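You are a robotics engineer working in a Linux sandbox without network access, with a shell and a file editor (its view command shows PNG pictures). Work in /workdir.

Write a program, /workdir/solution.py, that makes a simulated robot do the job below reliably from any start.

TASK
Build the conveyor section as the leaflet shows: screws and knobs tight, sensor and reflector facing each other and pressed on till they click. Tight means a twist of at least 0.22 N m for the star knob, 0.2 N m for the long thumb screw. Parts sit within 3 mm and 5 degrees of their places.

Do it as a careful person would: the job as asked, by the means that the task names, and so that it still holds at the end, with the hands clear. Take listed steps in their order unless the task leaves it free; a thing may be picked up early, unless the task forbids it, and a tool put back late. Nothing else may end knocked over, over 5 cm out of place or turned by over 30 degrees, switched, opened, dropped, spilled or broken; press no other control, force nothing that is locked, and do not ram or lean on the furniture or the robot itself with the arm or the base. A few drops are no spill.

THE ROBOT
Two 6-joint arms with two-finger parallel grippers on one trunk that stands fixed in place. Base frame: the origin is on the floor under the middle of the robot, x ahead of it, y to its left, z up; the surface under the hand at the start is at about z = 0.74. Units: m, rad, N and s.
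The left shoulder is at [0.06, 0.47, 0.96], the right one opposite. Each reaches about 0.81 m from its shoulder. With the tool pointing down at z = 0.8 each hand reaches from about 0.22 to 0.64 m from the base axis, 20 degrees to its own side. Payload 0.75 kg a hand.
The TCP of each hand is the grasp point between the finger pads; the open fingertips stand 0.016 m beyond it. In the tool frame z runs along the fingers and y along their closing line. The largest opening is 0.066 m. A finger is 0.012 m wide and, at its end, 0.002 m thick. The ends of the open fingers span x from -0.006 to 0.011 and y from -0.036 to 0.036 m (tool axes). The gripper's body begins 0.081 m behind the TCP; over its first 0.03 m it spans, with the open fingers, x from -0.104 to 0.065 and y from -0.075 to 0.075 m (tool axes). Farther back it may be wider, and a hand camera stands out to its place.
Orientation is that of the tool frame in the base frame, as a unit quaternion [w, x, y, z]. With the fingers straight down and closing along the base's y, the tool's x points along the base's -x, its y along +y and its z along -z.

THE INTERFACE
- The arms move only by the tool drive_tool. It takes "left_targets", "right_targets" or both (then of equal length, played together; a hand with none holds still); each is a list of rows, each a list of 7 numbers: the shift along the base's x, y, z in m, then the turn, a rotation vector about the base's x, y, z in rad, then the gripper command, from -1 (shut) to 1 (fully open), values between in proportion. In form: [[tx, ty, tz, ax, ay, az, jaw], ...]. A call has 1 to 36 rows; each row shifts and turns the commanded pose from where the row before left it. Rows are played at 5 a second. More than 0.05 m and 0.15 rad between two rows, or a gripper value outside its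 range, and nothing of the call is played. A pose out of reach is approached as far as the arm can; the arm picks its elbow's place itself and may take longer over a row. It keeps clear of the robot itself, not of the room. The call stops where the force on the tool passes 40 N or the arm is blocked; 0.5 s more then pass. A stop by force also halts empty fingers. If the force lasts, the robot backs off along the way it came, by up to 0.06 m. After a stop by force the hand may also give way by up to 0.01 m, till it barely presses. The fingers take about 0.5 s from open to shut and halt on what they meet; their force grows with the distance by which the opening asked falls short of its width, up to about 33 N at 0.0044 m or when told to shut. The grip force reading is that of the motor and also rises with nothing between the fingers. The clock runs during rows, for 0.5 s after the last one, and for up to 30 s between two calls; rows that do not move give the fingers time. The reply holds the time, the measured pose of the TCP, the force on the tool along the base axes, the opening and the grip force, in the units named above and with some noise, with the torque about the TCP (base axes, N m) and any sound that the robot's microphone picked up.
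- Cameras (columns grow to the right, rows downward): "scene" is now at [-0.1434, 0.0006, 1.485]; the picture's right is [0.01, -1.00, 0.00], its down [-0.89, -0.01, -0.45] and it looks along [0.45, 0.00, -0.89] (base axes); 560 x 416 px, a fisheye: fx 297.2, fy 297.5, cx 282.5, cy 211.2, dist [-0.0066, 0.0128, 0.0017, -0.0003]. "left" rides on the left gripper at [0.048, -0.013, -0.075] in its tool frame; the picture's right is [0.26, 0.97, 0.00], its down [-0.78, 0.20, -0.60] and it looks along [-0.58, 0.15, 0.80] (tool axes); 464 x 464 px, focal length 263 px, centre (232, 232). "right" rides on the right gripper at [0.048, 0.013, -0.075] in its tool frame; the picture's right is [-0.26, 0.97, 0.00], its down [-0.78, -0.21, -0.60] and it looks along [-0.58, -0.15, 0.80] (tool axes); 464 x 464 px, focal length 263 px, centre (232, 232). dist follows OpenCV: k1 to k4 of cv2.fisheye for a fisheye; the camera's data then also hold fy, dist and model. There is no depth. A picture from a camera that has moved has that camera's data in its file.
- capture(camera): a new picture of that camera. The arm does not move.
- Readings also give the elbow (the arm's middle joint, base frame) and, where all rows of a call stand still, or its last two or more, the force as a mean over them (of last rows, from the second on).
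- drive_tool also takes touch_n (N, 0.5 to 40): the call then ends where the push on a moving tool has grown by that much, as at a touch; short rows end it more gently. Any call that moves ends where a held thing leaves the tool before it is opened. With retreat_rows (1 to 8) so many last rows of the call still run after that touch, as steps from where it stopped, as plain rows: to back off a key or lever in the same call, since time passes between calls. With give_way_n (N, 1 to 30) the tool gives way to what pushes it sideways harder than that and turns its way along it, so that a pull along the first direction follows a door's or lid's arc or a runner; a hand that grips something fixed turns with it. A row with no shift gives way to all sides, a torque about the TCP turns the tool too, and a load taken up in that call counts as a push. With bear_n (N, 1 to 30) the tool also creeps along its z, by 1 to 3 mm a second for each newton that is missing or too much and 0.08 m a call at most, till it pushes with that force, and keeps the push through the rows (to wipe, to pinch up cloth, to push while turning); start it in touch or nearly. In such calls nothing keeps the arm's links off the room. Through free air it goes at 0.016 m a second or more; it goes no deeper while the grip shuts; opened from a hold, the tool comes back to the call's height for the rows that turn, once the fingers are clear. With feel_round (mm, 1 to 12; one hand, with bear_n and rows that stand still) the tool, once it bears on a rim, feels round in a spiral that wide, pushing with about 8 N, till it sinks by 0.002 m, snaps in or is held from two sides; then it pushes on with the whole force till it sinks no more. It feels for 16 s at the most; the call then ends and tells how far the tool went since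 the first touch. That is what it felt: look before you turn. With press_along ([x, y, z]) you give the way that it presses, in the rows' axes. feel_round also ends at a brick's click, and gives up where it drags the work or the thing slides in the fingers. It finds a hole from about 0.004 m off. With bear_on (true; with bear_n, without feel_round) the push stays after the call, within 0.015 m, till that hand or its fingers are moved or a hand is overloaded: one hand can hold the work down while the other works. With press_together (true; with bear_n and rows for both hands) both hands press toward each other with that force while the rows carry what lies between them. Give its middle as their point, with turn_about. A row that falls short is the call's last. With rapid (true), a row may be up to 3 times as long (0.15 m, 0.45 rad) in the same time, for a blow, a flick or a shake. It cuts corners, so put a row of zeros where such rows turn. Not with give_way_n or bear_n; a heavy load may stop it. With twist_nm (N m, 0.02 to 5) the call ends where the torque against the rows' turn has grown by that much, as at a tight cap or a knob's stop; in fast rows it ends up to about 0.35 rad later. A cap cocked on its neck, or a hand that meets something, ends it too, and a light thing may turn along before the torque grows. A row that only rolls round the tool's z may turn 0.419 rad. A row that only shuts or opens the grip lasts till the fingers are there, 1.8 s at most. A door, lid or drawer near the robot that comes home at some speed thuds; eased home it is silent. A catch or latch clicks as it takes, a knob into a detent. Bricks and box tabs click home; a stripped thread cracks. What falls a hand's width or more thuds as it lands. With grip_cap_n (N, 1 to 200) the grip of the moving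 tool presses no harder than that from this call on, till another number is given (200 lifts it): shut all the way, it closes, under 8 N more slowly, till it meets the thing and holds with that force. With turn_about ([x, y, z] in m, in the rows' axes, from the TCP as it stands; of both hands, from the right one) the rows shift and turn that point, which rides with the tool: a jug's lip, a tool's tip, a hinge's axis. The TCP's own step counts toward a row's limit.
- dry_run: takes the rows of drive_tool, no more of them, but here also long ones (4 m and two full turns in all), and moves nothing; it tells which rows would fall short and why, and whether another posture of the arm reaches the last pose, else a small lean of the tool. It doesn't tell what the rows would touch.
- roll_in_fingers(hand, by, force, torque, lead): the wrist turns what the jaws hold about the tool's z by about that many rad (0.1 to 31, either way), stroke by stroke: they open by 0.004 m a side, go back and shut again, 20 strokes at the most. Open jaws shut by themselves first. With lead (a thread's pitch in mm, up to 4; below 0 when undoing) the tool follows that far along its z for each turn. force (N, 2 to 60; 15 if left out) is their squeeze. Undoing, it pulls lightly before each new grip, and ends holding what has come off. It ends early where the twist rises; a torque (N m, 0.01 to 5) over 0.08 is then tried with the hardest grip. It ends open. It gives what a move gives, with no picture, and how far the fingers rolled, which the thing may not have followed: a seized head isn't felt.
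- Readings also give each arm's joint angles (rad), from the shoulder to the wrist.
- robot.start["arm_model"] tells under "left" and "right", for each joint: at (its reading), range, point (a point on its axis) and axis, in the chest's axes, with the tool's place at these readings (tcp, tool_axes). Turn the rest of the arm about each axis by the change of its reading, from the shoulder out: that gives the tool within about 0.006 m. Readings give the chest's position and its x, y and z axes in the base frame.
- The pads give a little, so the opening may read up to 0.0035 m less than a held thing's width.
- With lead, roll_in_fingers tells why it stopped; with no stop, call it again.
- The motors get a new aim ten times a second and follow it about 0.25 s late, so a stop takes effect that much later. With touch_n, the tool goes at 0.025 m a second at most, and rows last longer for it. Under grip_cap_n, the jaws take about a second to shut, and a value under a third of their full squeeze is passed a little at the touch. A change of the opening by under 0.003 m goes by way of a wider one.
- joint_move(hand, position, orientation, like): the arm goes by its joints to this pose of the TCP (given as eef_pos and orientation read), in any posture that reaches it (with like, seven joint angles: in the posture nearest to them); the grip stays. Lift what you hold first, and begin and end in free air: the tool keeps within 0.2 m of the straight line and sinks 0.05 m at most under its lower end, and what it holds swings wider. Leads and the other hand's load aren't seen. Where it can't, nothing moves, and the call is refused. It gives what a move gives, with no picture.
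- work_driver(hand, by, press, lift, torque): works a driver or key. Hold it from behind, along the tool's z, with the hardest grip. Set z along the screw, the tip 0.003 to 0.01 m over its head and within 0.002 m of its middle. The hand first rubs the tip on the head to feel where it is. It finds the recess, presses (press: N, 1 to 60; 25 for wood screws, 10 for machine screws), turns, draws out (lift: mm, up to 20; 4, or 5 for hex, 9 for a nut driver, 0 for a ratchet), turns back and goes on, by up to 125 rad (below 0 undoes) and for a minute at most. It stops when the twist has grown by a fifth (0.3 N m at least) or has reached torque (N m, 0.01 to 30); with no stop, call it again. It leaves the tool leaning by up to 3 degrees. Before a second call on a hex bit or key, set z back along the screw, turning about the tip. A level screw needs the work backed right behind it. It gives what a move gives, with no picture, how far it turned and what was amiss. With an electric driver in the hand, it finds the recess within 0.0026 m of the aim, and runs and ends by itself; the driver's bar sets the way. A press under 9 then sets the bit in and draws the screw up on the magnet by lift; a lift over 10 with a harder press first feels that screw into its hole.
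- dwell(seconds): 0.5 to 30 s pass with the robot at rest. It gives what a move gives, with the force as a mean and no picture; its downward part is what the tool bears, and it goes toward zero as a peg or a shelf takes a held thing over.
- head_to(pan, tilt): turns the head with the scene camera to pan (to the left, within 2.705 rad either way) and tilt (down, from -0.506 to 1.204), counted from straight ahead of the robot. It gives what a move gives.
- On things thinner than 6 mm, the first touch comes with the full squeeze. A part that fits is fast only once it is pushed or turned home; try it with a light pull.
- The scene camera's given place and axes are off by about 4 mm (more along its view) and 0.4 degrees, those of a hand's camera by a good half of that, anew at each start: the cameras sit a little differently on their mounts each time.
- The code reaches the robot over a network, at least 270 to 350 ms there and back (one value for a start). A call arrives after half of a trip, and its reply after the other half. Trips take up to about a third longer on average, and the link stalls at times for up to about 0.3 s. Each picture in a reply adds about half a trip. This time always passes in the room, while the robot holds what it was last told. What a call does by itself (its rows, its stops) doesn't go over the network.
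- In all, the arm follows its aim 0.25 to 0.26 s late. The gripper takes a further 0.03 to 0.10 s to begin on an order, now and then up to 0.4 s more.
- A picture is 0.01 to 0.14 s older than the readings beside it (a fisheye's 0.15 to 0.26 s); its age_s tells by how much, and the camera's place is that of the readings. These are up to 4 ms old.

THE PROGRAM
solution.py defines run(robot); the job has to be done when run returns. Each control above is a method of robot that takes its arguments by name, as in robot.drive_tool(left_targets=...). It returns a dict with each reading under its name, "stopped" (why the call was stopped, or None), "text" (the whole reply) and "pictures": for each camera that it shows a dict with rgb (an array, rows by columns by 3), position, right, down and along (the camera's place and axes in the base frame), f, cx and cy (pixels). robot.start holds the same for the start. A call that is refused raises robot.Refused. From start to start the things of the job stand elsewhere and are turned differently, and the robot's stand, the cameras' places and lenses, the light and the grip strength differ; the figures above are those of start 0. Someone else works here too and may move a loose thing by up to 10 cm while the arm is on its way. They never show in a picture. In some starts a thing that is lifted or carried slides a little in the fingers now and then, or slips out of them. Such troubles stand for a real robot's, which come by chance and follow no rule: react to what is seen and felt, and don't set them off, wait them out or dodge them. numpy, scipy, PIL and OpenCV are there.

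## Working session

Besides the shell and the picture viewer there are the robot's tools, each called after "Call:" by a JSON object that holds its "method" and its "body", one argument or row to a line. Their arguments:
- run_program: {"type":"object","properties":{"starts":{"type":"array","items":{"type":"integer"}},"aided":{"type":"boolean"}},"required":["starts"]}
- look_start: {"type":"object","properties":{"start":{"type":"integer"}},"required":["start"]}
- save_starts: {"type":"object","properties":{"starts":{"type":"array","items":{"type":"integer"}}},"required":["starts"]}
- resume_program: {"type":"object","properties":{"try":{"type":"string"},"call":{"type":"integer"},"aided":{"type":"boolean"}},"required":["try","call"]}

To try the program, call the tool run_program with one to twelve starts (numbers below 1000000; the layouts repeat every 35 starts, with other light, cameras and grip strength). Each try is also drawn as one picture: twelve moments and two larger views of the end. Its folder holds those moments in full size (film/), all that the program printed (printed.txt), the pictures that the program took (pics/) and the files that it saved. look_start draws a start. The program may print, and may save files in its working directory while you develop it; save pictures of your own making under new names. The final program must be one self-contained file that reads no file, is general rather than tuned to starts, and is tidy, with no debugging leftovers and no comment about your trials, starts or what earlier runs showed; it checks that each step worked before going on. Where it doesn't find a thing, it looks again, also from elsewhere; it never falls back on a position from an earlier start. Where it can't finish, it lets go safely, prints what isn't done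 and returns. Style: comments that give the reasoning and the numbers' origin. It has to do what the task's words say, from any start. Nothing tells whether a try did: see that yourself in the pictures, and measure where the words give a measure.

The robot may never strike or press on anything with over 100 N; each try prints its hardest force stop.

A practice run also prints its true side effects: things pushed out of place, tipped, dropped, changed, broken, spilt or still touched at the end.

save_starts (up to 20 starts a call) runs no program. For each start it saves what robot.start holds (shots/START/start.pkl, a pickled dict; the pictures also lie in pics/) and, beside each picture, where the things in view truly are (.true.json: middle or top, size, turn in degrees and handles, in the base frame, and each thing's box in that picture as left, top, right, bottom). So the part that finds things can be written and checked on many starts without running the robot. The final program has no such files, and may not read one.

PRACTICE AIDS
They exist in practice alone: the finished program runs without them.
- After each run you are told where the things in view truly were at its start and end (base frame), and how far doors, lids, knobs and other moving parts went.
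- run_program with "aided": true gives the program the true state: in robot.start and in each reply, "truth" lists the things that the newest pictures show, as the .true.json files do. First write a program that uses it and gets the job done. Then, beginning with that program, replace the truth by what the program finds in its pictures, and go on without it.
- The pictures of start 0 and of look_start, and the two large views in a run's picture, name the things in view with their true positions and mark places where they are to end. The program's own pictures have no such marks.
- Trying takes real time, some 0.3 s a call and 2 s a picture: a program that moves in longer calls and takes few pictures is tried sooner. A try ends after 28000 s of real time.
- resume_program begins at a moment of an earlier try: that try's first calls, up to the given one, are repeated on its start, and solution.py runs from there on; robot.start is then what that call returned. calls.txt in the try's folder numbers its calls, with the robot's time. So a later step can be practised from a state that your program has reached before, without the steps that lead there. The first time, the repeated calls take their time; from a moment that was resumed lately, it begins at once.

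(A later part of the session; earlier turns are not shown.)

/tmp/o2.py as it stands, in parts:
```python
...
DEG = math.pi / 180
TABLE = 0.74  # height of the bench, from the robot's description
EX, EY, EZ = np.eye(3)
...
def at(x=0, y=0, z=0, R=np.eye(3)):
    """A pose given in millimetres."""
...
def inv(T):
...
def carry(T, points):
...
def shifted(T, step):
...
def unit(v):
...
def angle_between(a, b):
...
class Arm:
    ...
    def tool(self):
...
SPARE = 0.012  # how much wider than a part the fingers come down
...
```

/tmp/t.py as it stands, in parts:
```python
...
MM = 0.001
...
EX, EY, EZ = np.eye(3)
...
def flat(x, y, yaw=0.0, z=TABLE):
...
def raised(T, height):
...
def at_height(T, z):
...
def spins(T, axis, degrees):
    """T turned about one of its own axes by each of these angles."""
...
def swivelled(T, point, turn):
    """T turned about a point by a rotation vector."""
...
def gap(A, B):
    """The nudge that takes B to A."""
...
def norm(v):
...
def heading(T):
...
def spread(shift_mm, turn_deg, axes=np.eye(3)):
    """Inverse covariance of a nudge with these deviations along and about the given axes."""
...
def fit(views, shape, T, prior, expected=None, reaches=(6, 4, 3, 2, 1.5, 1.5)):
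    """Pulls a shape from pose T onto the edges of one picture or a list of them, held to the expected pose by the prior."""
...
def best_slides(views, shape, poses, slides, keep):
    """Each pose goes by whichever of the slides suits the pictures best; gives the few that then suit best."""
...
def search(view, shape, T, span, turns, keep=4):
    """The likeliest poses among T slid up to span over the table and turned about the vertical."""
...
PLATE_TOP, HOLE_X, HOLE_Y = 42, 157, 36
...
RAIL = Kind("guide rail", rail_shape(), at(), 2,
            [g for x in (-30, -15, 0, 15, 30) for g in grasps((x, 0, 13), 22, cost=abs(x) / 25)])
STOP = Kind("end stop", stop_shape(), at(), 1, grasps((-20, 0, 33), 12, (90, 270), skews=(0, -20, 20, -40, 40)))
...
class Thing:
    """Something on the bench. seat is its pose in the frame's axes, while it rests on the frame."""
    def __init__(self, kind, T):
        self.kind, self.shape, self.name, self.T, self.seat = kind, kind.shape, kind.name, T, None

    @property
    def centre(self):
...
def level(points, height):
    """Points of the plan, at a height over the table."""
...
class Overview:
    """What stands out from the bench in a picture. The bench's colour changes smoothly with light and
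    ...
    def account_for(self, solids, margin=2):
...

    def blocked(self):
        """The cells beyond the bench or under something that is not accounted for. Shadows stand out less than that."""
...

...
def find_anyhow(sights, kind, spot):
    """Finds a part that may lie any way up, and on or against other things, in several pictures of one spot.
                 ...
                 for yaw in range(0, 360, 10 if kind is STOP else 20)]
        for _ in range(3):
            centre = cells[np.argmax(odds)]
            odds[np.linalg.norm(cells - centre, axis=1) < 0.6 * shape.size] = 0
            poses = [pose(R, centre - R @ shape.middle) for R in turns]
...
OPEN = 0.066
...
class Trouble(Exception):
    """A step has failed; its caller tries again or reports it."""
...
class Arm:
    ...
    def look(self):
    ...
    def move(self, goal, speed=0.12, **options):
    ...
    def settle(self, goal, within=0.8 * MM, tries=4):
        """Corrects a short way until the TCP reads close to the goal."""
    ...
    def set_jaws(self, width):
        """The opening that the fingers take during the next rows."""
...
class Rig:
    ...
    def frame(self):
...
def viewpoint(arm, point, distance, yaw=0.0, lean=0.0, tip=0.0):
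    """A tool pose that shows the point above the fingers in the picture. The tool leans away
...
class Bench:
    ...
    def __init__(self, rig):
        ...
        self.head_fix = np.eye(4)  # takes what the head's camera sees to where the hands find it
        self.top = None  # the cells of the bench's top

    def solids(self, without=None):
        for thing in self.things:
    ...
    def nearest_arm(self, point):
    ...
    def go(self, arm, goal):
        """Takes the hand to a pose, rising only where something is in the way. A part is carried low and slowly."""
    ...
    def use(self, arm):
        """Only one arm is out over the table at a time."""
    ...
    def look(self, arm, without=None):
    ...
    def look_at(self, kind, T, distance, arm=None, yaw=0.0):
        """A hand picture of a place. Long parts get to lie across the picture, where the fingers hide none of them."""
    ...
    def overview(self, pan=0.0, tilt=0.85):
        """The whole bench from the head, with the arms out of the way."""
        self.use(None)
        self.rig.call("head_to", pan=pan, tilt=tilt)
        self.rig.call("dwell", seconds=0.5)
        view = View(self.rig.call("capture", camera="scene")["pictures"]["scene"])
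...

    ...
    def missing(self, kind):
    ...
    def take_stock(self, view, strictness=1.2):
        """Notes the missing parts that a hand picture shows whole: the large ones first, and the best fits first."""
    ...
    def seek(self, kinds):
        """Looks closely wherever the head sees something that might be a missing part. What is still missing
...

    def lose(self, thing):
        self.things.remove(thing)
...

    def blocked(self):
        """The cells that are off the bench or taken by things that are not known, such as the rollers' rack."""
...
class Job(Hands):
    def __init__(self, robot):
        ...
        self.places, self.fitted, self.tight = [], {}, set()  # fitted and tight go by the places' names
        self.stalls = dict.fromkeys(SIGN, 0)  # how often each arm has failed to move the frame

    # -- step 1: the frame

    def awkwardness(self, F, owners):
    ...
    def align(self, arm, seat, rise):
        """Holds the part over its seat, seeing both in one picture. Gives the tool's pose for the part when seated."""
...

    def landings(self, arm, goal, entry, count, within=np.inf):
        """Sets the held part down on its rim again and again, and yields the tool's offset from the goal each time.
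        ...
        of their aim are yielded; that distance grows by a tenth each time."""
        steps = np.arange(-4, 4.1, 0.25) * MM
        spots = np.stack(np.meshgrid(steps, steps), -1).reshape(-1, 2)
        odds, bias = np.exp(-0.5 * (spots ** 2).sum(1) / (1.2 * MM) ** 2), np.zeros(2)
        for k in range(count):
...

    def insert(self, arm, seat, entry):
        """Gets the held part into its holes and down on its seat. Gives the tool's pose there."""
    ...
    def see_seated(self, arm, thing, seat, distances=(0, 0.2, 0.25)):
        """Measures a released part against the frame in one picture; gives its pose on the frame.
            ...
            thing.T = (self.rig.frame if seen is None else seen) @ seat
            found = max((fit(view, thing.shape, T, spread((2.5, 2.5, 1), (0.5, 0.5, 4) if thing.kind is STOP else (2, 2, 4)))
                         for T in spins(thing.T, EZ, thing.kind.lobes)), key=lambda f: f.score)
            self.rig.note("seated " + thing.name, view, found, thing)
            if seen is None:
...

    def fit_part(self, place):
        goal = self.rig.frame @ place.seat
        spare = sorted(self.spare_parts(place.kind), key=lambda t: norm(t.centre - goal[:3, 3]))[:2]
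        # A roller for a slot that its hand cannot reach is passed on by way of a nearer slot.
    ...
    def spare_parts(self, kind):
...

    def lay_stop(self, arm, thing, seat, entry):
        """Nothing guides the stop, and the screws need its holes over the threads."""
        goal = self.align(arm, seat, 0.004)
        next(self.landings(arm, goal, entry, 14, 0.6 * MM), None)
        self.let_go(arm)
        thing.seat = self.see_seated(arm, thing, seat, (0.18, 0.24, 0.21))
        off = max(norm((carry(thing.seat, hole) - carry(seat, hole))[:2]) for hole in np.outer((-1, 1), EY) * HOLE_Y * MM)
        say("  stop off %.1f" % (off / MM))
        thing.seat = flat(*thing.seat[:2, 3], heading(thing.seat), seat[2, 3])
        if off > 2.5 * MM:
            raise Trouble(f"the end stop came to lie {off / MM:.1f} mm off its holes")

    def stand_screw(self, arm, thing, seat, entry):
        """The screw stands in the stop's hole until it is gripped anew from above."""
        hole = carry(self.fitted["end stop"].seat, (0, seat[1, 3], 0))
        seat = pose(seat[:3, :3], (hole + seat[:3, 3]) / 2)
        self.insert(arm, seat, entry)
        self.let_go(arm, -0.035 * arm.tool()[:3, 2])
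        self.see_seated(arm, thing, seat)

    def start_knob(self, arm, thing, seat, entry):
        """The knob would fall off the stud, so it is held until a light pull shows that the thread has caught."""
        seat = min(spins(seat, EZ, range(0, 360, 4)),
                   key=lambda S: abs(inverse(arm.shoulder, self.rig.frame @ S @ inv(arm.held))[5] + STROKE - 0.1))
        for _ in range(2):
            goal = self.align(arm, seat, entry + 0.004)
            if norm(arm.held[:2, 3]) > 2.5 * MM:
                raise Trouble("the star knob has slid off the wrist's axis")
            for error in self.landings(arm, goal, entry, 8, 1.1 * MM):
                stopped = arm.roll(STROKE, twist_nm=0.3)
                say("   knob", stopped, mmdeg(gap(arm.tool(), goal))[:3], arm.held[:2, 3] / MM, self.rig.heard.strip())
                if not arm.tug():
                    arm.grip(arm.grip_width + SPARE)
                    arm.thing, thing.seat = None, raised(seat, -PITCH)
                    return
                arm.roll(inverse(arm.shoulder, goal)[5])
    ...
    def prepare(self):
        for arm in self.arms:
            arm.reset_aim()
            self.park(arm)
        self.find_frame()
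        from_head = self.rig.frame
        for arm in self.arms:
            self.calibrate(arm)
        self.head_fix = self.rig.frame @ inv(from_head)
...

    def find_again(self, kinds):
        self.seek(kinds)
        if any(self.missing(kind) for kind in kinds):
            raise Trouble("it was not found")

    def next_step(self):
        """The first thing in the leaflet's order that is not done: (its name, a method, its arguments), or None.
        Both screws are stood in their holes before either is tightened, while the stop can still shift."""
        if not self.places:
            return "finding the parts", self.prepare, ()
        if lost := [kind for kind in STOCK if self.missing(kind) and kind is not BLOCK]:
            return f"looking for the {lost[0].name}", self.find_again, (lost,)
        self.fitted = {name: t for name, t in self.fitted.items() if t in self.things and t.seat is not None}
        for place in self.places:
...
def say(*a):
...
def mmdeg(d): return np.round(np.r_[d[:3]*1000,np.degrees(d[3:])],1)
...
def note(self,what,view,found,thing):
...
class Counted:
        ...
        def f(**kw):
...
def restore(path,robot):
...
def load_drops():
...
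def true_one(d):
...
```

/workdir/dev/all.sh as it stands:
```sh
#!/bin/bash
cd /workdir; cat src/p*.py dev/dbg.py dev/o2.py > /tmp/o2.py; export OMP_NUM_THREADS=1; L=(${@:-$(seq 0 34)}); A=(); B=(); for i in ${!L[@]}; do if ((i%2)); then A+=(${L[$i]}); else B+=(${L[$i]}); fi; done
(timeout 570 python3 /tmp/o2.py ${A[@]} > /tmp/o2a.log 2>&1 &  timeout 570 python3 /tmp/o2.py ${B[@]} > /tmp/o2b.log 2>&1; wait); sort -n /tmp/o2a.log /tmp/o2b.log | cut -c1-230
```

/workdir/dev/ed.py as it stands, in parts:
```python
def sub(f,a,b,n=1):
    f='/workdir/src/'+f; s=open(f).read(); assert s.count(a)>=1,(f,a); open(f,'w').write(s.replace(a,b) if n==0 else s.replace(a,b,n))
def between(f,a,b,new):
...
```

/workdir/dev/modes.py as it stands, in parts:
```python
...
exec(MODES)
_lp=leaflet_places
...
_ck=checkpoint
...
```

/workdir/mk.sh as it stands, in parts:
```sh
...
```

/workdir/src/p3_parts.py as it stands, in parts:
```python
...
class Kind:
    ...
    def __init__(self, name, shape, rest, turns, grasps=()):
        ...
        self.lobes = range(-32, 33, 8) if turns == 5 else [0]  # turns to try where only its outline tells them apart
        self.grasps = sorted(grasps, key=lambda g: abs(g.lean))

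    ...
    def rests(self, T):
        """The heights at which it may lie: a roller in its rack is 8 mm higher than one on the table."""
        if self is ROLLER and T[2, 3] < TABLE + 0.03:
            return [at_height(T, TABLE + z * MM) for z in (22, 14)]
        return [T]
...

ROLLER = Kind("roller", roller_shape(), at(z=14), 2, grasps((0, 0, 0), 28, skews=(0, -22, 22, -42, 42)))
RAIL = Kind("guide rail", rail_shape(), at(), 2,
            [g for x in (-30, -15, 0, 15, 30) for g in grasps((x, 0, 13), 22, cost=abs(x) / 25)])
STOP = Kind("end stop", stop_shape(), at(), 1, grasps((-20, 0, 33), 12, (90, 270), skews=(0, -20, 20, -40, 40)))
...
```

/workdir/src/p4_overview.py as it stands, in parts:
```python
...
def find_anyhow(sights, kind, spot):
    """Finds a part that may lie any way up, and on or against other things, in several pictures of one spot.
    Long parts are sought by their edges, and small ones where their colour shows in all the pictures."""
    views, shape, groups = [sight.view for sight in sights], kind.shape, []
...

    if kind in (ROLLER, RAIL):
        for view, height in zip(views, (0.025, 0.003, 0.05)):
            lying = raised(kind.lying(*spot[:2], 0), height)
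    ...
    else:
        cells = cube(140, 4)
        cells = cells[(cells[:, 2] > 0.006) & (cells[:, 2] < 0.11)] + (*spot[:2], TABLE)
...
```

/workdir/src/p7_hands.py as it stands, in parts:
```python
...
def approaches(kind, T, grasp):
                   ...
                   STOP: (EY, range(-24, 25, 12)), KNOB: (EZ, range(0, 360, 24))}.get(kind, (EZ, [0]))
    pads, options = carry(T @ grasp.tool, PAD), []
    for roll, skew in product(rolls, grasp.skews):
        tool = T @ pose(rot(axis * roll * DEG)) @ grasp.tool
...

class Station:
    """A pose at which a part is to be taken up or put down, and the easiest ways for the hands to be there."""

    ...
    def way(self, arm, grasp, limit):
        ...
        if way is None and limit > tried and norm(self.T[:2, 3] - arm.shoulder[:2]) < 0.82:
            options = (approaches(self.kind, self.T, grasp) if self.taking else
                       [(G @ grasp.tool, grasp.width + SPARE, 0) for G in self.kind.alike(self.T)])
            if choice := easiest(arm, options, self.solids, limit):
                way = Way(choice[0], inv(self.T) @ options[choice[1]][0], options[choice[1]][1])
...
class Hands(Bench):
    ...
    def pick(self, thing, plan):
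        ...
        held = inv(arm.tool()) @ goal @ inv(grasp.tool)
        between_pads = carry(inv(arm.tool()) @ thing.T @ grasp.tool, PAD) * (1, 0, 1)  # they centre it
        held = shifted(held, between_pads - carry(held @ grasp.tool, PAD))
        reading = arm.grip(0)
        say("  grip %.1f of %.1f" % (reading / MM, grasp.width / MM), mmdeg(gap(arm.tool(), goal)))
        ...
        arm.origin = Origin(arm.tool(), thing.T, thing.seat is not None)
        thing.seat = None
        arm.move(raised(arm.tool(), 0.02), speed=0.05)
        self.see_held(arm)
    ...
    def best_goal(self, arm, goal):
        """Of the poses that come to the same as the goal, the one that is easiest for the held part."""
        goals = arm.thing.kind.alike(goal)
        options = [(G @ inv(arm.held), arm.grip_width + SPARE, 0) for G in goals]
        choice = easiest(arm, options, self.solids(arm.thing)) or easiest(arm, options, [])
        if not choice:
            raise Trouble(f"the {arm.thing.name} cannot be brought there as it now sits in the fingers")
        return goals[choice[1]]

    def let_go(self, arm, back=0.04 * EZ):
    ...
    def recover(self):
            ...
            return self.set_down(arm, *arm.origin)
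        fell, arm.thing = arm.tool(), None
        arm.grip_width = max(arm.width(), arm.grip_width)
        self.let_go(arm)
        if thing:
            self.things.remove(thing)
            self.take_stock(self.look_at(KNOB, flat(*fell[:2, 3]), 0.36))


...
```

```bash
cd /workdir && cp -r src old/src_ctx10a && cat > /tmp/e.py <<'EOF'
exec(open('/workdir/dev/ed.py').read())
# 1 pick
sub('p7_hands.py','''        between_pads = carry(inv(arm.tool()) @ thing.T @ grasp.tool, PAD) * (1, 0, 1)  # they centre it
        held = shifted(held, between_pads - carry(held @ grasp.tool, PAD))
''','''        # The closing pads square the part and centre it between them, but do not shift it along them.
        point = carry(grasp.tool, PAD) * ((0, 0, 1) if thing.kind in (KNOB, SCREW) else 1)
        held = shifted(held, carry(inv(arm.tool()) @ thing.T, point) * (1, 0, 1) - carry(held, point))
''')
# 2 goal costs
sub('p7_hands.py','''class Station:
''','''def placings(kind, goal, tool, width):
    """The ways to put a part down at a goal, with the tool at this pose in the part's frame, as options for easiest()."""
    options = []
    for G in kind.alike(goal):
        fingers, cost = (G @ tool)[:3, 2], 0.0
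        if goal[2, 3] > TABLE + 0.03 and kind in (SENSOR, REFLECTOR):  # a leaning hand cocks them on their pins
            cost = (angle_between(fingers, -EZ) / (12 * DEG)) ** 2
        if goal[2, 3] > TABLE + 0.03 and kind is SCREW:  # from the rollers' side the stop's wall hides the tip
            cost = 4 * max(unit(fingers[:2]) @ goal[:2, 0] - 0.3, 0)
        options.append((G @ tool, width + SPARE, cost))
    return options


class Station:
''')
sub('p7_hands.py','''            options = (approaches(self.kind, self.T, grasp) if self.taking else
                       [(G @ grasp.tool, grasp.width + SPARE, 0) for G in self.kind.alike(self.T)])
''','''            options = approaches(self.kind, self.T, grasp) if self.taking else placings(self.kind, self.T, grasp.tool, grasp.width)
''')
sub('p7_hands.py','''        goals = arm.thing.kind.alike(goal)
        options = [(G @ inv(arm.held), arm.grip_width + SPARE, 0) for G in goals]
''','''        options = placings(arm.thing.kind, goal, inv(arm.held), arm.grip_width)
''')
sub('p7_hands.py','''        return goals[choice[1]]
''','''        return options[choice[1]][0] @ arm.held
''')
# 5 rollers
sub('p3_parts.py','''ROLLER = Kind("roller", roller_shape(), at(z=14), 2, grasps((0, 0, 0), 28, skews=(0, -22, 22, -42, 42)))
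''','''ROLLER = Kind("roller", roller_shape(), at(z=14), 2,
              [g for x in (-30, 0, 30) for g in grasps((x, 0, 0), 28, cost=abs(x) / 8, skews=(0, -22, 22, -42, 42))])
''')
sub('p3_parts.py','''key=lambda g: abs(g.lean))''','''key=lambda g: g.cost + (g.lean / 34) ** 2)  # the likeliest first''')
sub('p3_parts.py','''        if self is ROLLER and T[2, 3] < TABLE + 0.03:
''','''        if self is ROLLER and T[2, 3] < TABLE + 0.03 and abs(T[2, 0]) < 0.05:
''')
EOF
python3 /tmp/e.py && cat dev/o2.py && ls runs/031_start78/*.pkl | tail -5 && cat runs/031_start78/printed.txt && cat dev/drops.py dev/h1.py
```

```text
exec(open('dev/off.py').read().split("if __name__")[0])
import time
OUT=[]
def say(*a):
    if a[0] in('shift','plan','pull','TROUBLE') or str(a[0]).startswith('   lead'): OUT.append(a)
def checkpoint(*a): pass
for S in map(int,sys.argv[1:]):
    job,b=offline(S); OUT.clear()
    if S in (11,17,25,12,14,28):
        F=job.rig.frame; bench=(GRID[...,0]>max(F[0,3]-0.29,0.24))&(np.abs(GRID[...,1]-F[1,3])<0.62); job.top=bench; job.blocked=lambda bench=bench: ~bench
    blk=job.things[-1]
    if any(clearance(carry(t.T,t.shape.skin)+0.02*EZ,[(blk.shape,raised(blk.T,.02))])<0.008 for t in job.things[:-2]): job.things.pop()
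    a=picture(job,'%d'%S); t0=time.time(); N=[0]
    def pick(thing,plan): plan.arm.thing=thing; plan.arm.held=inv(plan.grasp.tool); plan.arm.grip_width=plan.grasp.width; thing.seat=None; N[0]+=1; job.busy=plan.arm
    def set_down(arm,tool,goal,on_frame): arm.thing.T=goal; arm.thing.seat=inv(job.rig.frame)@goal if on_frame else None; arm.thing=None
    def pull(arm,grasp,poses): job.rig.spells[-1]['pose']=poses[-1]
    def put(arm,thing,seat,entry): thing.seat=seat.copy(); thing.T=job.rig.frame@seat; arm.thing=None
    job.pick=pick; job.set_down=set_down; job.pull=pull; job.inspect=lambda *a:None; job.drop_in=job.lay_stop=job.stand_screw=job.start_knob=job.press_on=put
    job.tighten=lambda p: job.tight.add(p.name); job.use=lambda a:None
    def rec(): raise SystemError
    job.recover=rec
    import io,contextlib
    try:
        with contextlib.redirect_stdout(io.StringIO()): job.work()
    except SystemError: pass
    lead=[o for o in OUT if str(o[0]).startswith('   lead')]
    print(S,'carries',N[0],'t %.0f'%(time.time()-t0),lead[-1][0].strip() if lead else '',lead[-1][1] if lead else '','| shifts:',' '.join(o[1].split()[-1]+('*' if float(o[5])>4 else '') for o in OUT if o[0]=='shift'),'| hard:',' '.join('%s %s/%s'%(o[1].split()[-1],o[3],o[4]) for o in OUT if o[0]=='plan' and float(o[3])>3.5),[str(o[1:]) for o in OUT if o[0]=='TROUBLE'] or '',flush=True)
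    cv2.imwrite('/tmp/lay%02d.png'%S,np.hstack([a,picture(job)]))
runs/031_start78/ck371.pkl
runs/031_start78/ck377.pkl
runs/031_start78/ck383.pkl
runs/031_start78/ck389.pkl
runs/031_start78/ck59.pkl
While fitting the roller 6: the roller is no longer where it was.
While fitting the roller 6: neither hand can bring the roller to its place.
While fitting the roller 1: neither hand can bring the roller to its place.
While fitting the roller 1: neither hand can bring the roller to its place.
While fitting the roller 1: neither hand can bring the roller to its place.
While fitting the roller 1: neither hand can bring the roller to its place.
Not done: roller 1, end stop, far thumb screw, near thumb screw, far rail, near rail, far star knob, near star knob, reflector, light sensor.
import glob
K={k.name:k for k in KINDS}
def load_drops():
    out=[]
    for f in sorted(glob.glob('/workdir/runs/031_start1[01]*/drops.pkl')):
        for d in pickle.load(open(f,'rb')):
            d['run']=f[-18:-10]; out.append(d)
    return out
def views_of(d):
    vs=[]
    for k in d['views']:
        k=dict(k); k['rgb']=cv2.imdecode(k['rgb'],-1); k['blind']=cv2.imdecode(k['blind'],-1); v=unkeep(k)
        v.screens=[(FRAME,d['frame'])]+[(K[n].shape,T) for n,T in d['known']]; vs.append(v)
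    return vs
def true_one(d):
    ts=[t for tr in d['truth'] for t in tr if NAMES.get(t['name']) is K[d['kind']]]
    kn=[carry(T,K[n].shape.middle) for n,T in d['known'] if n==d['kind']]
    ts=[t for t in ts if all(norm(np.array(t['centre'])-c)>0.02 for c in kn)]
    return min(ts,key=lambda t:norm(np.array(t['centre'][:2])-d['fell'][:2,3]),default=None)
import sys
D=load_drops(); idx=[int(a) for a in sys.argv[1:]]
os.makedirs('/tmp/h',exist_ok=True)
for i in idx:
    d=D[i]; k=K[d['kind']]; vs=views_of(d); t0=time.time()
    S=[Overview(v,d['top']) for v in vs]
    for s in S: s.account_for(s.view.screens)
    spot=carry(d['fell'],k.shape.middle)
    f=find_anyhow(S,k,spot); c=carry(f.T,k.shape.middle)
    ts=[np.array(t['centre']) for tr in d['truth'] for t in tr if NAMES.get(t['name']) is k]
    e=min((norm(c-t) for t in ts),default=9)
    print(i,k.name,'score %.2f /keen %.2f err %.0f'%(f.score,f.score/d['keen'],e/MM),'t %.0f'%(time.time()-t0),flush=True)
    ims=[]
    for v in vs[:2]:
        im=draw(v,[(k.shape,f.T)],1,False); p=v.pixels(c).astype(int).clip(70,394); ims.append(im[p[1]-70:p[1]+70,p[0]-70:p[0]+70].copy())
    cv2.putText(ims[0],'%d'%i,(2,12),0,.45,(0,255,255)); cv2.imwrite('/tmp/h/%02d.png'%i,np.hstack(ims))
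```

```bash
cd /workdir && cat > /tmp/e.py <<'EOF'
exec(open('/workdir/dev/ed.py').read())
between('p4_overview.py','''    if kind in (ROLLER, RAIL):
        for view, height''','''        cells = cube(140, 4)''','''    if shape.size > 0.07:
        for view, height in zip(views, (0.025, 0.003, 0.05)):
            lying = raised(kind.lying(*spot[:2], 0), height)
            for T in search(view, shape, lying, 0.12, np.arange(0, 2 * math.pi / kind.turns, 0.008 / shape.size), 4):
                middle, axis = carry(T, shape.middle), T[:3, np.argmax(np.ptp(shape.bounds, axis=0))]
                ray = unit(middle - view.T[:3, 3])
                slides = np.array([(a * ray + b * axis) * MM for a in range(-45, 46, 3) for b in range(-16, 17, 4)])
                tilts = [swivelled(T, middle, unit(np.cross(EZ, axis)) * tilt * DEG) for tilt in range(-36, 37, 3)]
                groups.append(best_slides(views, shape, tilts, slides, 2))
    if kind not in (ROLLER, RAIL):
''')
sub('p4_overview.py','Long parts are sought by their edges, and small ones where their colour shows in all the pictures.','Long parts are sought by their edges, and all but the longest also where their colour shows in all the pictures.')
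EOF
python3 /tmp/e.py && cat src/p*.py dev/dbg.py dev/drops.py dev/h1.py > /tmp/t.py && cat > /tmp/l.py <<'EOF'
D=load_drops()
for i,d in enumerate(D):
    if d['kind'] in ('end stop','thumb screw','star knob'):
        t=true_one(d); print(i,d['kind'],None if t is None else (t['centre'],t.get('size'),t.get('yaw')), np.round(d['fell'][:3,3],3))
EOF
cat src/p*.py dev/dbg.py dev/drops.py /tmp/l.py > /tmp/l2.py; python3 /tmp/l2.py; export OMP_NUM_THREADS=1; (python3 /tmp/t.py 12 25 57 & python3 /tmp/t.py 14 47 61; wait)
```

```text
0 star knob ([0.453, -0.152, 0.794], [0.036, 0.036, 0.025], 141.0) [ 0.43 -0.07  0.85]
1 thumb screw ([0.487, -0.251, 0.75], [0.026, 0.026, 0.071], 13.0) [ 0.43 -0.11  0.86]
2 star knob ([0.525, -0.397, 0.752], [0.036, 0.036, 0.025], 26.0) [ 0.53 -0.37  0.78]
3 end stop None [ 0.51 -0.16  0.81]
11 star knob ([0.382, -0.013, 0.752], [0.036, 0.036, 0.025], 157.0) [ 0.38 -0.01  0.84]
12 end stop ([0.399, -0.075, 0.76], [0.04, 0.112, 0.044], 94.0) [0.33 0.03 0.79]
13 star knob ([0.558, -0.276, 0.752], [0.036, 0.036, 0.025], -28.0) [ 0.49 -0.17  0.79]
14 thumb screw ([0.471, -0.06, 0.75], [0.026, 0.026, 0.071], -171.0) [ 0.47 -0.07  0.8 ]
21 thumb screw ([0.47, -0.138, 0.75], [0.026, 0.026, 0.071], -162.0) [ 0.47 -0.14  0.83]
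22 star knob ([0.444, -0.084, 0.752], [0.036, 0.036, 0.025], -5.0) [ 0.41 -0.04  0.8 ]
24 star knob ([0.444, -0.084, 0.752], [0.036, 0.036, 0.025], -5.0) [ 0.45 -0.08  0.77]
25 end stop ([0.496, -0.119, 0.762], [0.04, 0.112, 0.044], 16.0) [ 0.46 -0.05  0.82]
27 thumb screw ([0.376, -0.106, 0.75], [0.026, 0.026, 0.071], -68.0) [ 0.43 -0.06  0.81]
34 star knob ([0.484, -0.241, 0.752], [0.036, 0.036, 0.025], -35.0) [ 0.47 -0.16  0.81]
35 star knob ([0.453, -0.072, 0.794], [0.036, 0.036, 0.025], -31.0) [ 0.46 -0.07  0.84]
36 thumb screw ([0.469, -0.17, 0.75], [0.026, 0.026, 0.071], -73.0) [ 0.42 -0.1   0.81]
38 end stop ([0.504, -0.205, 0.76], [0.04, 0.112, 0.044], 111.0) [ 0.48 -0.12  0.81]
45 star knob ([0.411, -0.028, 0.754], [0.036, 0.036, 0.025], -61.0) [ 0.43 -0.05  0.83]
47 thumb screw ([0.507, -0.248, 0.791], [0.026, 0.026, 0.071], 104.0) [ 0.45 -0.23  0.8 ]
48 thumb screw ([0.507, -0.248, 0.791], [0.026, 0.026, 0.071], 104.0) [ 0.46 -0.21  0.82]
49 end stop ([0.578, -0.3, 0.762], [0.04, 0.112, 0.044], 86.0) [ 0.56 -0.23  0.83]
51 star knob ([0.411, -0.028, 0.754], [0.036, 0.036, 0.025], -61.0) [ 0.44 -0.07  0.84]
57 end stop ([0.376, -0.034, 0.764], [0.04, 0.112, 0.044], -41.0) [ 0.39 -0.04  0.83]
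58 star knob ([0.532, -0.079, 0.752], [0.036, 0.036, 0.025], 33.0) [ 0.48 -0.04  0.81]
59 thumb screw ([0.402, -0.212, 0.75], [0.026, 0.026, 0.071], 32.0) [ 0.43 -0.14  0.78]
61 thumb screw ([0.561, 0.027, 0.75], [0.026, 0.026, 0.071], 148.0) [0.58 0.1  0.79]
63 star knob ([0.532, -0.079, 0.752], [0.036, 0.036, 0.025], 33.0) [ 0.44 -0.07  0.83]
14 thumb screw score 0.18 /keen 0.29 err 96 t 49
12 end stop score 0.40 /keen 0.66 err 7 t 76
47 thumb screw score 0.46 /keen 0.61 err 2 t 42
61 thumb screw score 0.48 /keen 0.82 err 3 t 55
25 end stop score 0.61 /keen 0.94 err 4 t 77
57 end stop score 0.42 /keen 0.64 err 10 t 88
```

```bash
cd /workdir && cat > /tmp/e.py <<'EOF'
exec(open('/workdir/dev/ed.py').read())
between('p6_bench.py','''    def lose(self, thing):''','''    def blocked(self):''','''    def hunt(self, kind, spot, yaw=0.0):
        """Looks at a spot from three sides for a part that may lie there any way up, or on top of something."""
        arm, sights = self.nearest_arm(spot), []
        self.use(arm)
        arm.set_jaws(OPEN)
        for turn, tip, distance in ((0, 0, 0.3), (-50, 22, 0.28), (50, -22, 0.28)):
            self.go(arm, viewpoint(arm, level(spot[:2], 0.02), distance, yaw + turn * DEG, tip=tip * DEG))
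            view = self.look(arm)
            self.take_stock(view)
            if not self.missing(kind):
                return
            sights.append(Overview(view, self.top))
            sights[-1].account_for(view.screens)
        found = find_anyhow(sights, kind, spot)
        self.rig.note("hunt " + kind.name, view, found, Thing(kind, found.T)) if found.count else None
        if found.score > 0.53 * arm.keenness:  # false fits reach 0.48
            self.things.append(Thing(kind, righted(kind, found.T)))
            self.things[-1].doubtful = True

    def seek_near(self, thing, spot):
        """Forgets where a part was and looks for it round a spot. A hunt that led astray once is not repeated."""
        self.things.remove(thing)
        self.lost_at[thing.kind] = spot
        self.take_stock(self.look_at(KNOB, flat(*spot[:2]), 0.36))
        if self.missing(thing.kind) and not thing.doubtful:
            self.hunt(thing.kind, spot)

    def lose(self, thing):
        self.seek_near(thing, thing.centre)
        raise Trouble(f"the {thing.name} is no longer where it was")

''')
sub('p6_bench.py','''        self.top = None  # the cells of the bench's top
''','''        self.top = None  # the cells of the bench's top
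        self.lost_at = {}  # for a kind of part, where one last went missing
''')
sub('p3_parts.py','''kind, kind.shape, kind.name, T, None
''','''kind, kind.shape, kind.name, T, None
        self.doubtful = False  # it was found in an odd pose, and no grip has yet borne that out
''')
sub('p7_hands.py','''        thing.seat = None
        arm.move(raised''','''        thing.seat, thing.doubtful = None, False
        arm.move(raised''')
sub('p7_hands.py','''        fell, arm.thing = arm.tool(), None
''','''        fell, arm.thing = carry(arm.tool(), PAD), None
''')
sub('p7_hands.py','''            self.things.remove(thing)
            self.take_stock(self.look_at(KNOB, flat(*fell[:2, 3]), 0.36))
''','''            self.seek_near(thing, fell)
''')
between('p8_job.py','''    def find_again(self, kinds):''','''    def next_step''','''    def find_again(self, kinds):
        """A part that is not on the bench may have fallen on the frame."""
        self.seek(kinds)
        self.hunts += 1
        for kind in kinds:
            spots = [self.lost_at.get(kind)] + list(carry(self.rig.frame, [(0.09, 0, 0), (-0.09, 0, 0)]))
            for spot in spots:
                if self.missing(kind) and spot is not None:
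                    self.hunt(kind, spot, 0.6 * math.sin(2 * self.hunts))
        if any(self.missing(kind) for kind in kinds):
            raise Trouble("it was not found")

''')
sub('p8_job.py','''to move the frame

''','''to move the frame
        self.hunts = 0  # counted so that each looks from other sides

''')
# stop and screws
between('p8_job.py','''    def lay_stop(self''','''    def start_knob''','''    def lay_stop(self, arm, thing, seat, entry):
        """Nothing guides the stop, so it is let go once it has landed close to its aim."""
        goal = self.align(arm, seat, 0.004)
        next(self.landings(arm, goal, entry, 14, 0.6 * MM), None)
        self.let_go(arm)
        thing.seat = seat
        self.check_stop(thing)

    def check_stop(self, stop):
        """The screws need the stop's holes nearly over their threads. Until one stands in it, it can be laid anew."""
        seen, seat = self.see_seated(self.busy, stop, stop.seat, (0.18, 0.24, 0.21)), at(HOLE_X, 0, PLATE_TOP)
        stop.seat = flat(*seen[:2, 3], heading(seen), seat[2, 3])
        off = max(norm(carry(stop.seat, hole) - carry(seat, hole)) for hole in np.outer((-1, 1), EY) * HOLE_Y * MM)
        say("  stop off %.1f" % (off / MM))
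        if off > 4 * MM and len(self.spare_parts(SCREW)) == 2:
            self.fitted.pop("end stop", None)
            raise Trouble(f"the end stop lies {off / MM:.1f} mm off its holes")

    def stand_screw(self, arm, thing, seat, entry):
        """The screw stands in the stop's hole until it is gripped anew from above. If that hole is off
        the thread, the screw's tip draws the stop along."""
        stop = self.fitted["end stop"]
        off = seat[:3, 3] - carry(stop.seat, (0, seat[1, 3], 0))
        share = min(1.0, 0.5 * MM / max(norm(off), 1e-9))  # the hole has 0.5 mm of play
        goal = self.insert(arm, shifted(seat, -off * (1 - share)), entry)
        if norm(off) > 1.5 * MM:
            goal = shifted(goal, self.rig.frame[:3, :3] @ off)
            arm.move(raised(arm.tool(), 0.002), free=False)
            arm.settle(raised(goal, 0.002), 0.8 * MM, 3)
            arm.move(raised(goal, -0.003), 0.03, free=False)
            say("  drawn", off / MM, mmdeg(gap(arm.tool(), goal)))
        self.let_go(arm, -0.035 * arm.tool()[:3, 2])
        self.see_seated(arm, thing, seat)

''')
sub('p8_job.py','''        goal = self.rig.frame @ place.seat
        spare =''','''        if place.kind is SCREW:
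            self.check_stop(self.fitted["end stop"])
        goal = self.rig.frame @ place.seat
        spare =''')
sub('p8_job.py','''            found = max((fit(view, thing.shape, T, spread((2.5, 2.5, 1), (0.5, 0.5, 4) if thing.kind is STOP else (2, 2, 4)))
                         for T in spins(thing.T, EZ, thing.kind.lobes)), key=lambda f: f.score)
''','''            starts, tilt = spins(thing.T, EZ, thing.kind.lobes), 2
            if thing.kind is STOP:  # it lies flat, but may have slid
                starts, tilt = starts + search(view, thing.shape, thing.T, 0.012, np.arange(-15, 16, 3) * DEG), 0.5
            found = max((fit(view, thing.shape, T, spread((2.5, 2.5, 1), (tilt, tilt, 4))) for T in starts), key=lambda f: f.score)
''')
# wider pecks
sub('p8_job.py','''    def landings(self, arm, goal, entry, count, within=np.inf):''','''    def landings(self, arm, goal, entry, count, within=np.inf, doubt=1.2 * MM):''')
sub('p8_job.py','''        steps = np.arange(-4, 4.1, 0.25) * MM
''','''        steps = np.arange(-6, 6.1, 0.25) * MM
''')
sub('p8_job.py','''/ (1.2 * MM) ** 2), np.zeros(2)''','''/ doubt ** 2), np.zeros(2)''')
sub('p8_job.py','''        for _ in range(3):
            goal = self.align(arm, seat, entry + 0.003)
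            for error in self.landings(arm, goal, entry, 10):''','''        for count, doubt in ((10, 1.2), (16, 2.1), (24, 3.0)):
            goal = self.align(arm, seat, entry + 0.003)
            for error in self.landings(arm, goal, entry, count, doubt=doubt * MM):''')
# the end
sub('p8_job.py','''        try:
            self.use(None)
''','''        try:
            for arm in self.arms:
                if arm.thing:  # it is lowered till it rests on something
                    arm.move(at_height(arm.tool(), TABLE + 0.019), 0.05, free=False, touch_n=5)
                    self.let_go(arm)
            self.use(None)
''')
EOF
python3 /tmp/e.py && grep -n "def righted" -A8 src/p7_hands.py && cat > /tmp/x.py <<'EOF'
import sys
class R: 
    start=None; Refused=Exception; n=0
job=restore('/workdir/runs/031_start78/ck341.pkl',R())
for t in job.things: t.doubtful=False
r=[t for t in job.spare_parts(ROLLER)]
for t in r: print(t.T[:3,3],heading(t.T)/DEG, norm(t.T[:2,3]-job.arms[0].shoulder[:2]))
t=max(r,key=lambda t:t.T[0,3])
st=job.station(t)
t0=time.time()
for g in ROLLER.grasps:
    w=st.way(job.arms[0],g,20)
    if w: print(g.lean,g.cost,carry(g.tool,PAD)/MM,'%.2f'%w.cost,w.opening)
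print(time.time()-t0)
EOF
cat src/p*.py dev/dbg.py /tmp/x.py > /tmp/t.py; python3 /tmp/t.py
```

```text
278:def righted(kind, T):
279-    """The same pose of a round part, turned about its axis to the way it is taken to lie."""
280-    if kind in (ROLLER, SCREW):
281-        return max(spins(T, EX if kind is ROLLER else EZ, range(0, 360, 2)), key=lambda S: S[2, :3] @ kind.rest[2, :3])
282-    return T
283-
284-
285-def swept(poses, margin):
286-    """The cells that the frame covers at any of these poses."""
[0.81 0.39 0.76] 18.204888260825605 0.7463687500505037
-24 3.75 [-30.   0.   0.] 6.43 0.0521
24 3.75 [-30.   0.   0.] 6.33 0.0521
-30 3.75 [-30.   0.   0.] 5.84 0.0521
30 3.75 [-30.   0.   0.] 6.51 0.0521
-36 3.75 [-30.   0.   0.] 5.95 0.0521
36 3.75 [-30.   0.   0.] 4.36 0.04
-42 3.75 [-30.   0.   0.] 3.16 0.04
42 3.75 [-30.   0.   0.] 5.94 0.0521
-48 3.75 [-30.   0.   0.] 3.15 0.04
-54 3.75 [-30.   0.   0.] 3.71 0.04
0.8494300842285156
```

```bash
cd /workdir && cat > /tmp/e.py <<'EOF'
exec(open('/workdir/dev/ed.py').read())
sub('p8_job.py','''        seen, seat = self.see_seated(self.busy, stop, stop.seat, (0.18, 0.24, 0.21)), at(HOLE_X, 0, PLATE_TOP)
''','''        seat = at(HOLE_X, 0, PLATE_TOP)
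        seen = self.see_seated(self.nearest_arm((self.rig.frame @ seat)[:3, 3]), stop, stop.seat, (0.18, 0.24, 0.21))
''')
sub('p7_hands.py','''    pads, options = carry(T @ grasp.tool, PAD), []
''','''    if kind is SCREW and abs(T[2, 2]) > 0.7:  # it stands
        rolls = range(0, 360, 12)
    pads, options = carry(T @ grasp.tool, PAD), []
''')
EOF
python3 /tmp/e.py; sed -i 's/job.inspect=lambda \*a:None;/job.inspect=job.check_stop=lambda *a:None;/' dev/o2.py; time dev/all.sh 1 2 3 5 6 7 9 11 12 13 14 15
```

```text
1 carries 19 t 12 lead 54 left | shifts: rail rail screw knob | hard: screw 4.27/-58 screw 3.80/-58 
2 carries 21 t 16 lead 40 left | shifts: rail rail screw knob knob reflector | hard:  
3 carries 21 t 16 lead 40 left | shifts: rail rail screw knob knob reflector | hard: screw 4.87/-58 
5 carries 24 t 38 lead 40 right | shifts: rail screw rail reflector screw screw | hard: screw 5.39/-76 
6 carries 23 t 19 lead 48 left | shifts: rail screw rail screw screw knob knob reflector | hard: screw 6.33/-58 
7 carries 23 t 46 lead 48 right | shifts: rail knob rail screw screw | hard: screw 4.47/-64 screw 4.36/-64 sensor 6.49/24 
9 carries 20 t 11 lead 48 left | shifts: rail rail knob knob reflector | hard: screw 3.69/-52 
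11 carries 21 t 13 lead 45 left | shifts: rail rail screw knob knob reflector | hard: screw 3.58/-46 screw 3.61/-46 
12 carries 21 t 11 lead 40 left | shifts: rail rail knob knob* reflector sensor | hard: stop 4.54/42 
13 carries 20 t 10 lead 50 left | shifts: rail rail knob knob reflector | hard: reflector 4.74/-18 
14 carries 20 t 12 lead 40 left | shifts: rail rail knob knob reflector | hard: screw 5.95/-70 sensor 4.86/18 
15 carries 19 t 10 lead 47 left | shifts: rail rail knob reflector | hard: screw 5.15/-64 screw 5.05/-58 
real	2m14.520s
user	3m35.479s
sys	0m0.325s
```

```bash
cd /workdir && cat > /tmp/m.py <<'EOF'
MODES="""SKIP=(); COLLECT=False\nTMAX=3600"""
EOF
./mk.sh solution.py /tmp/m.py dev/modes.py && python3 -c "import ast;ast.parse(open('solution.py').read())"
```

```text
(no output)
```

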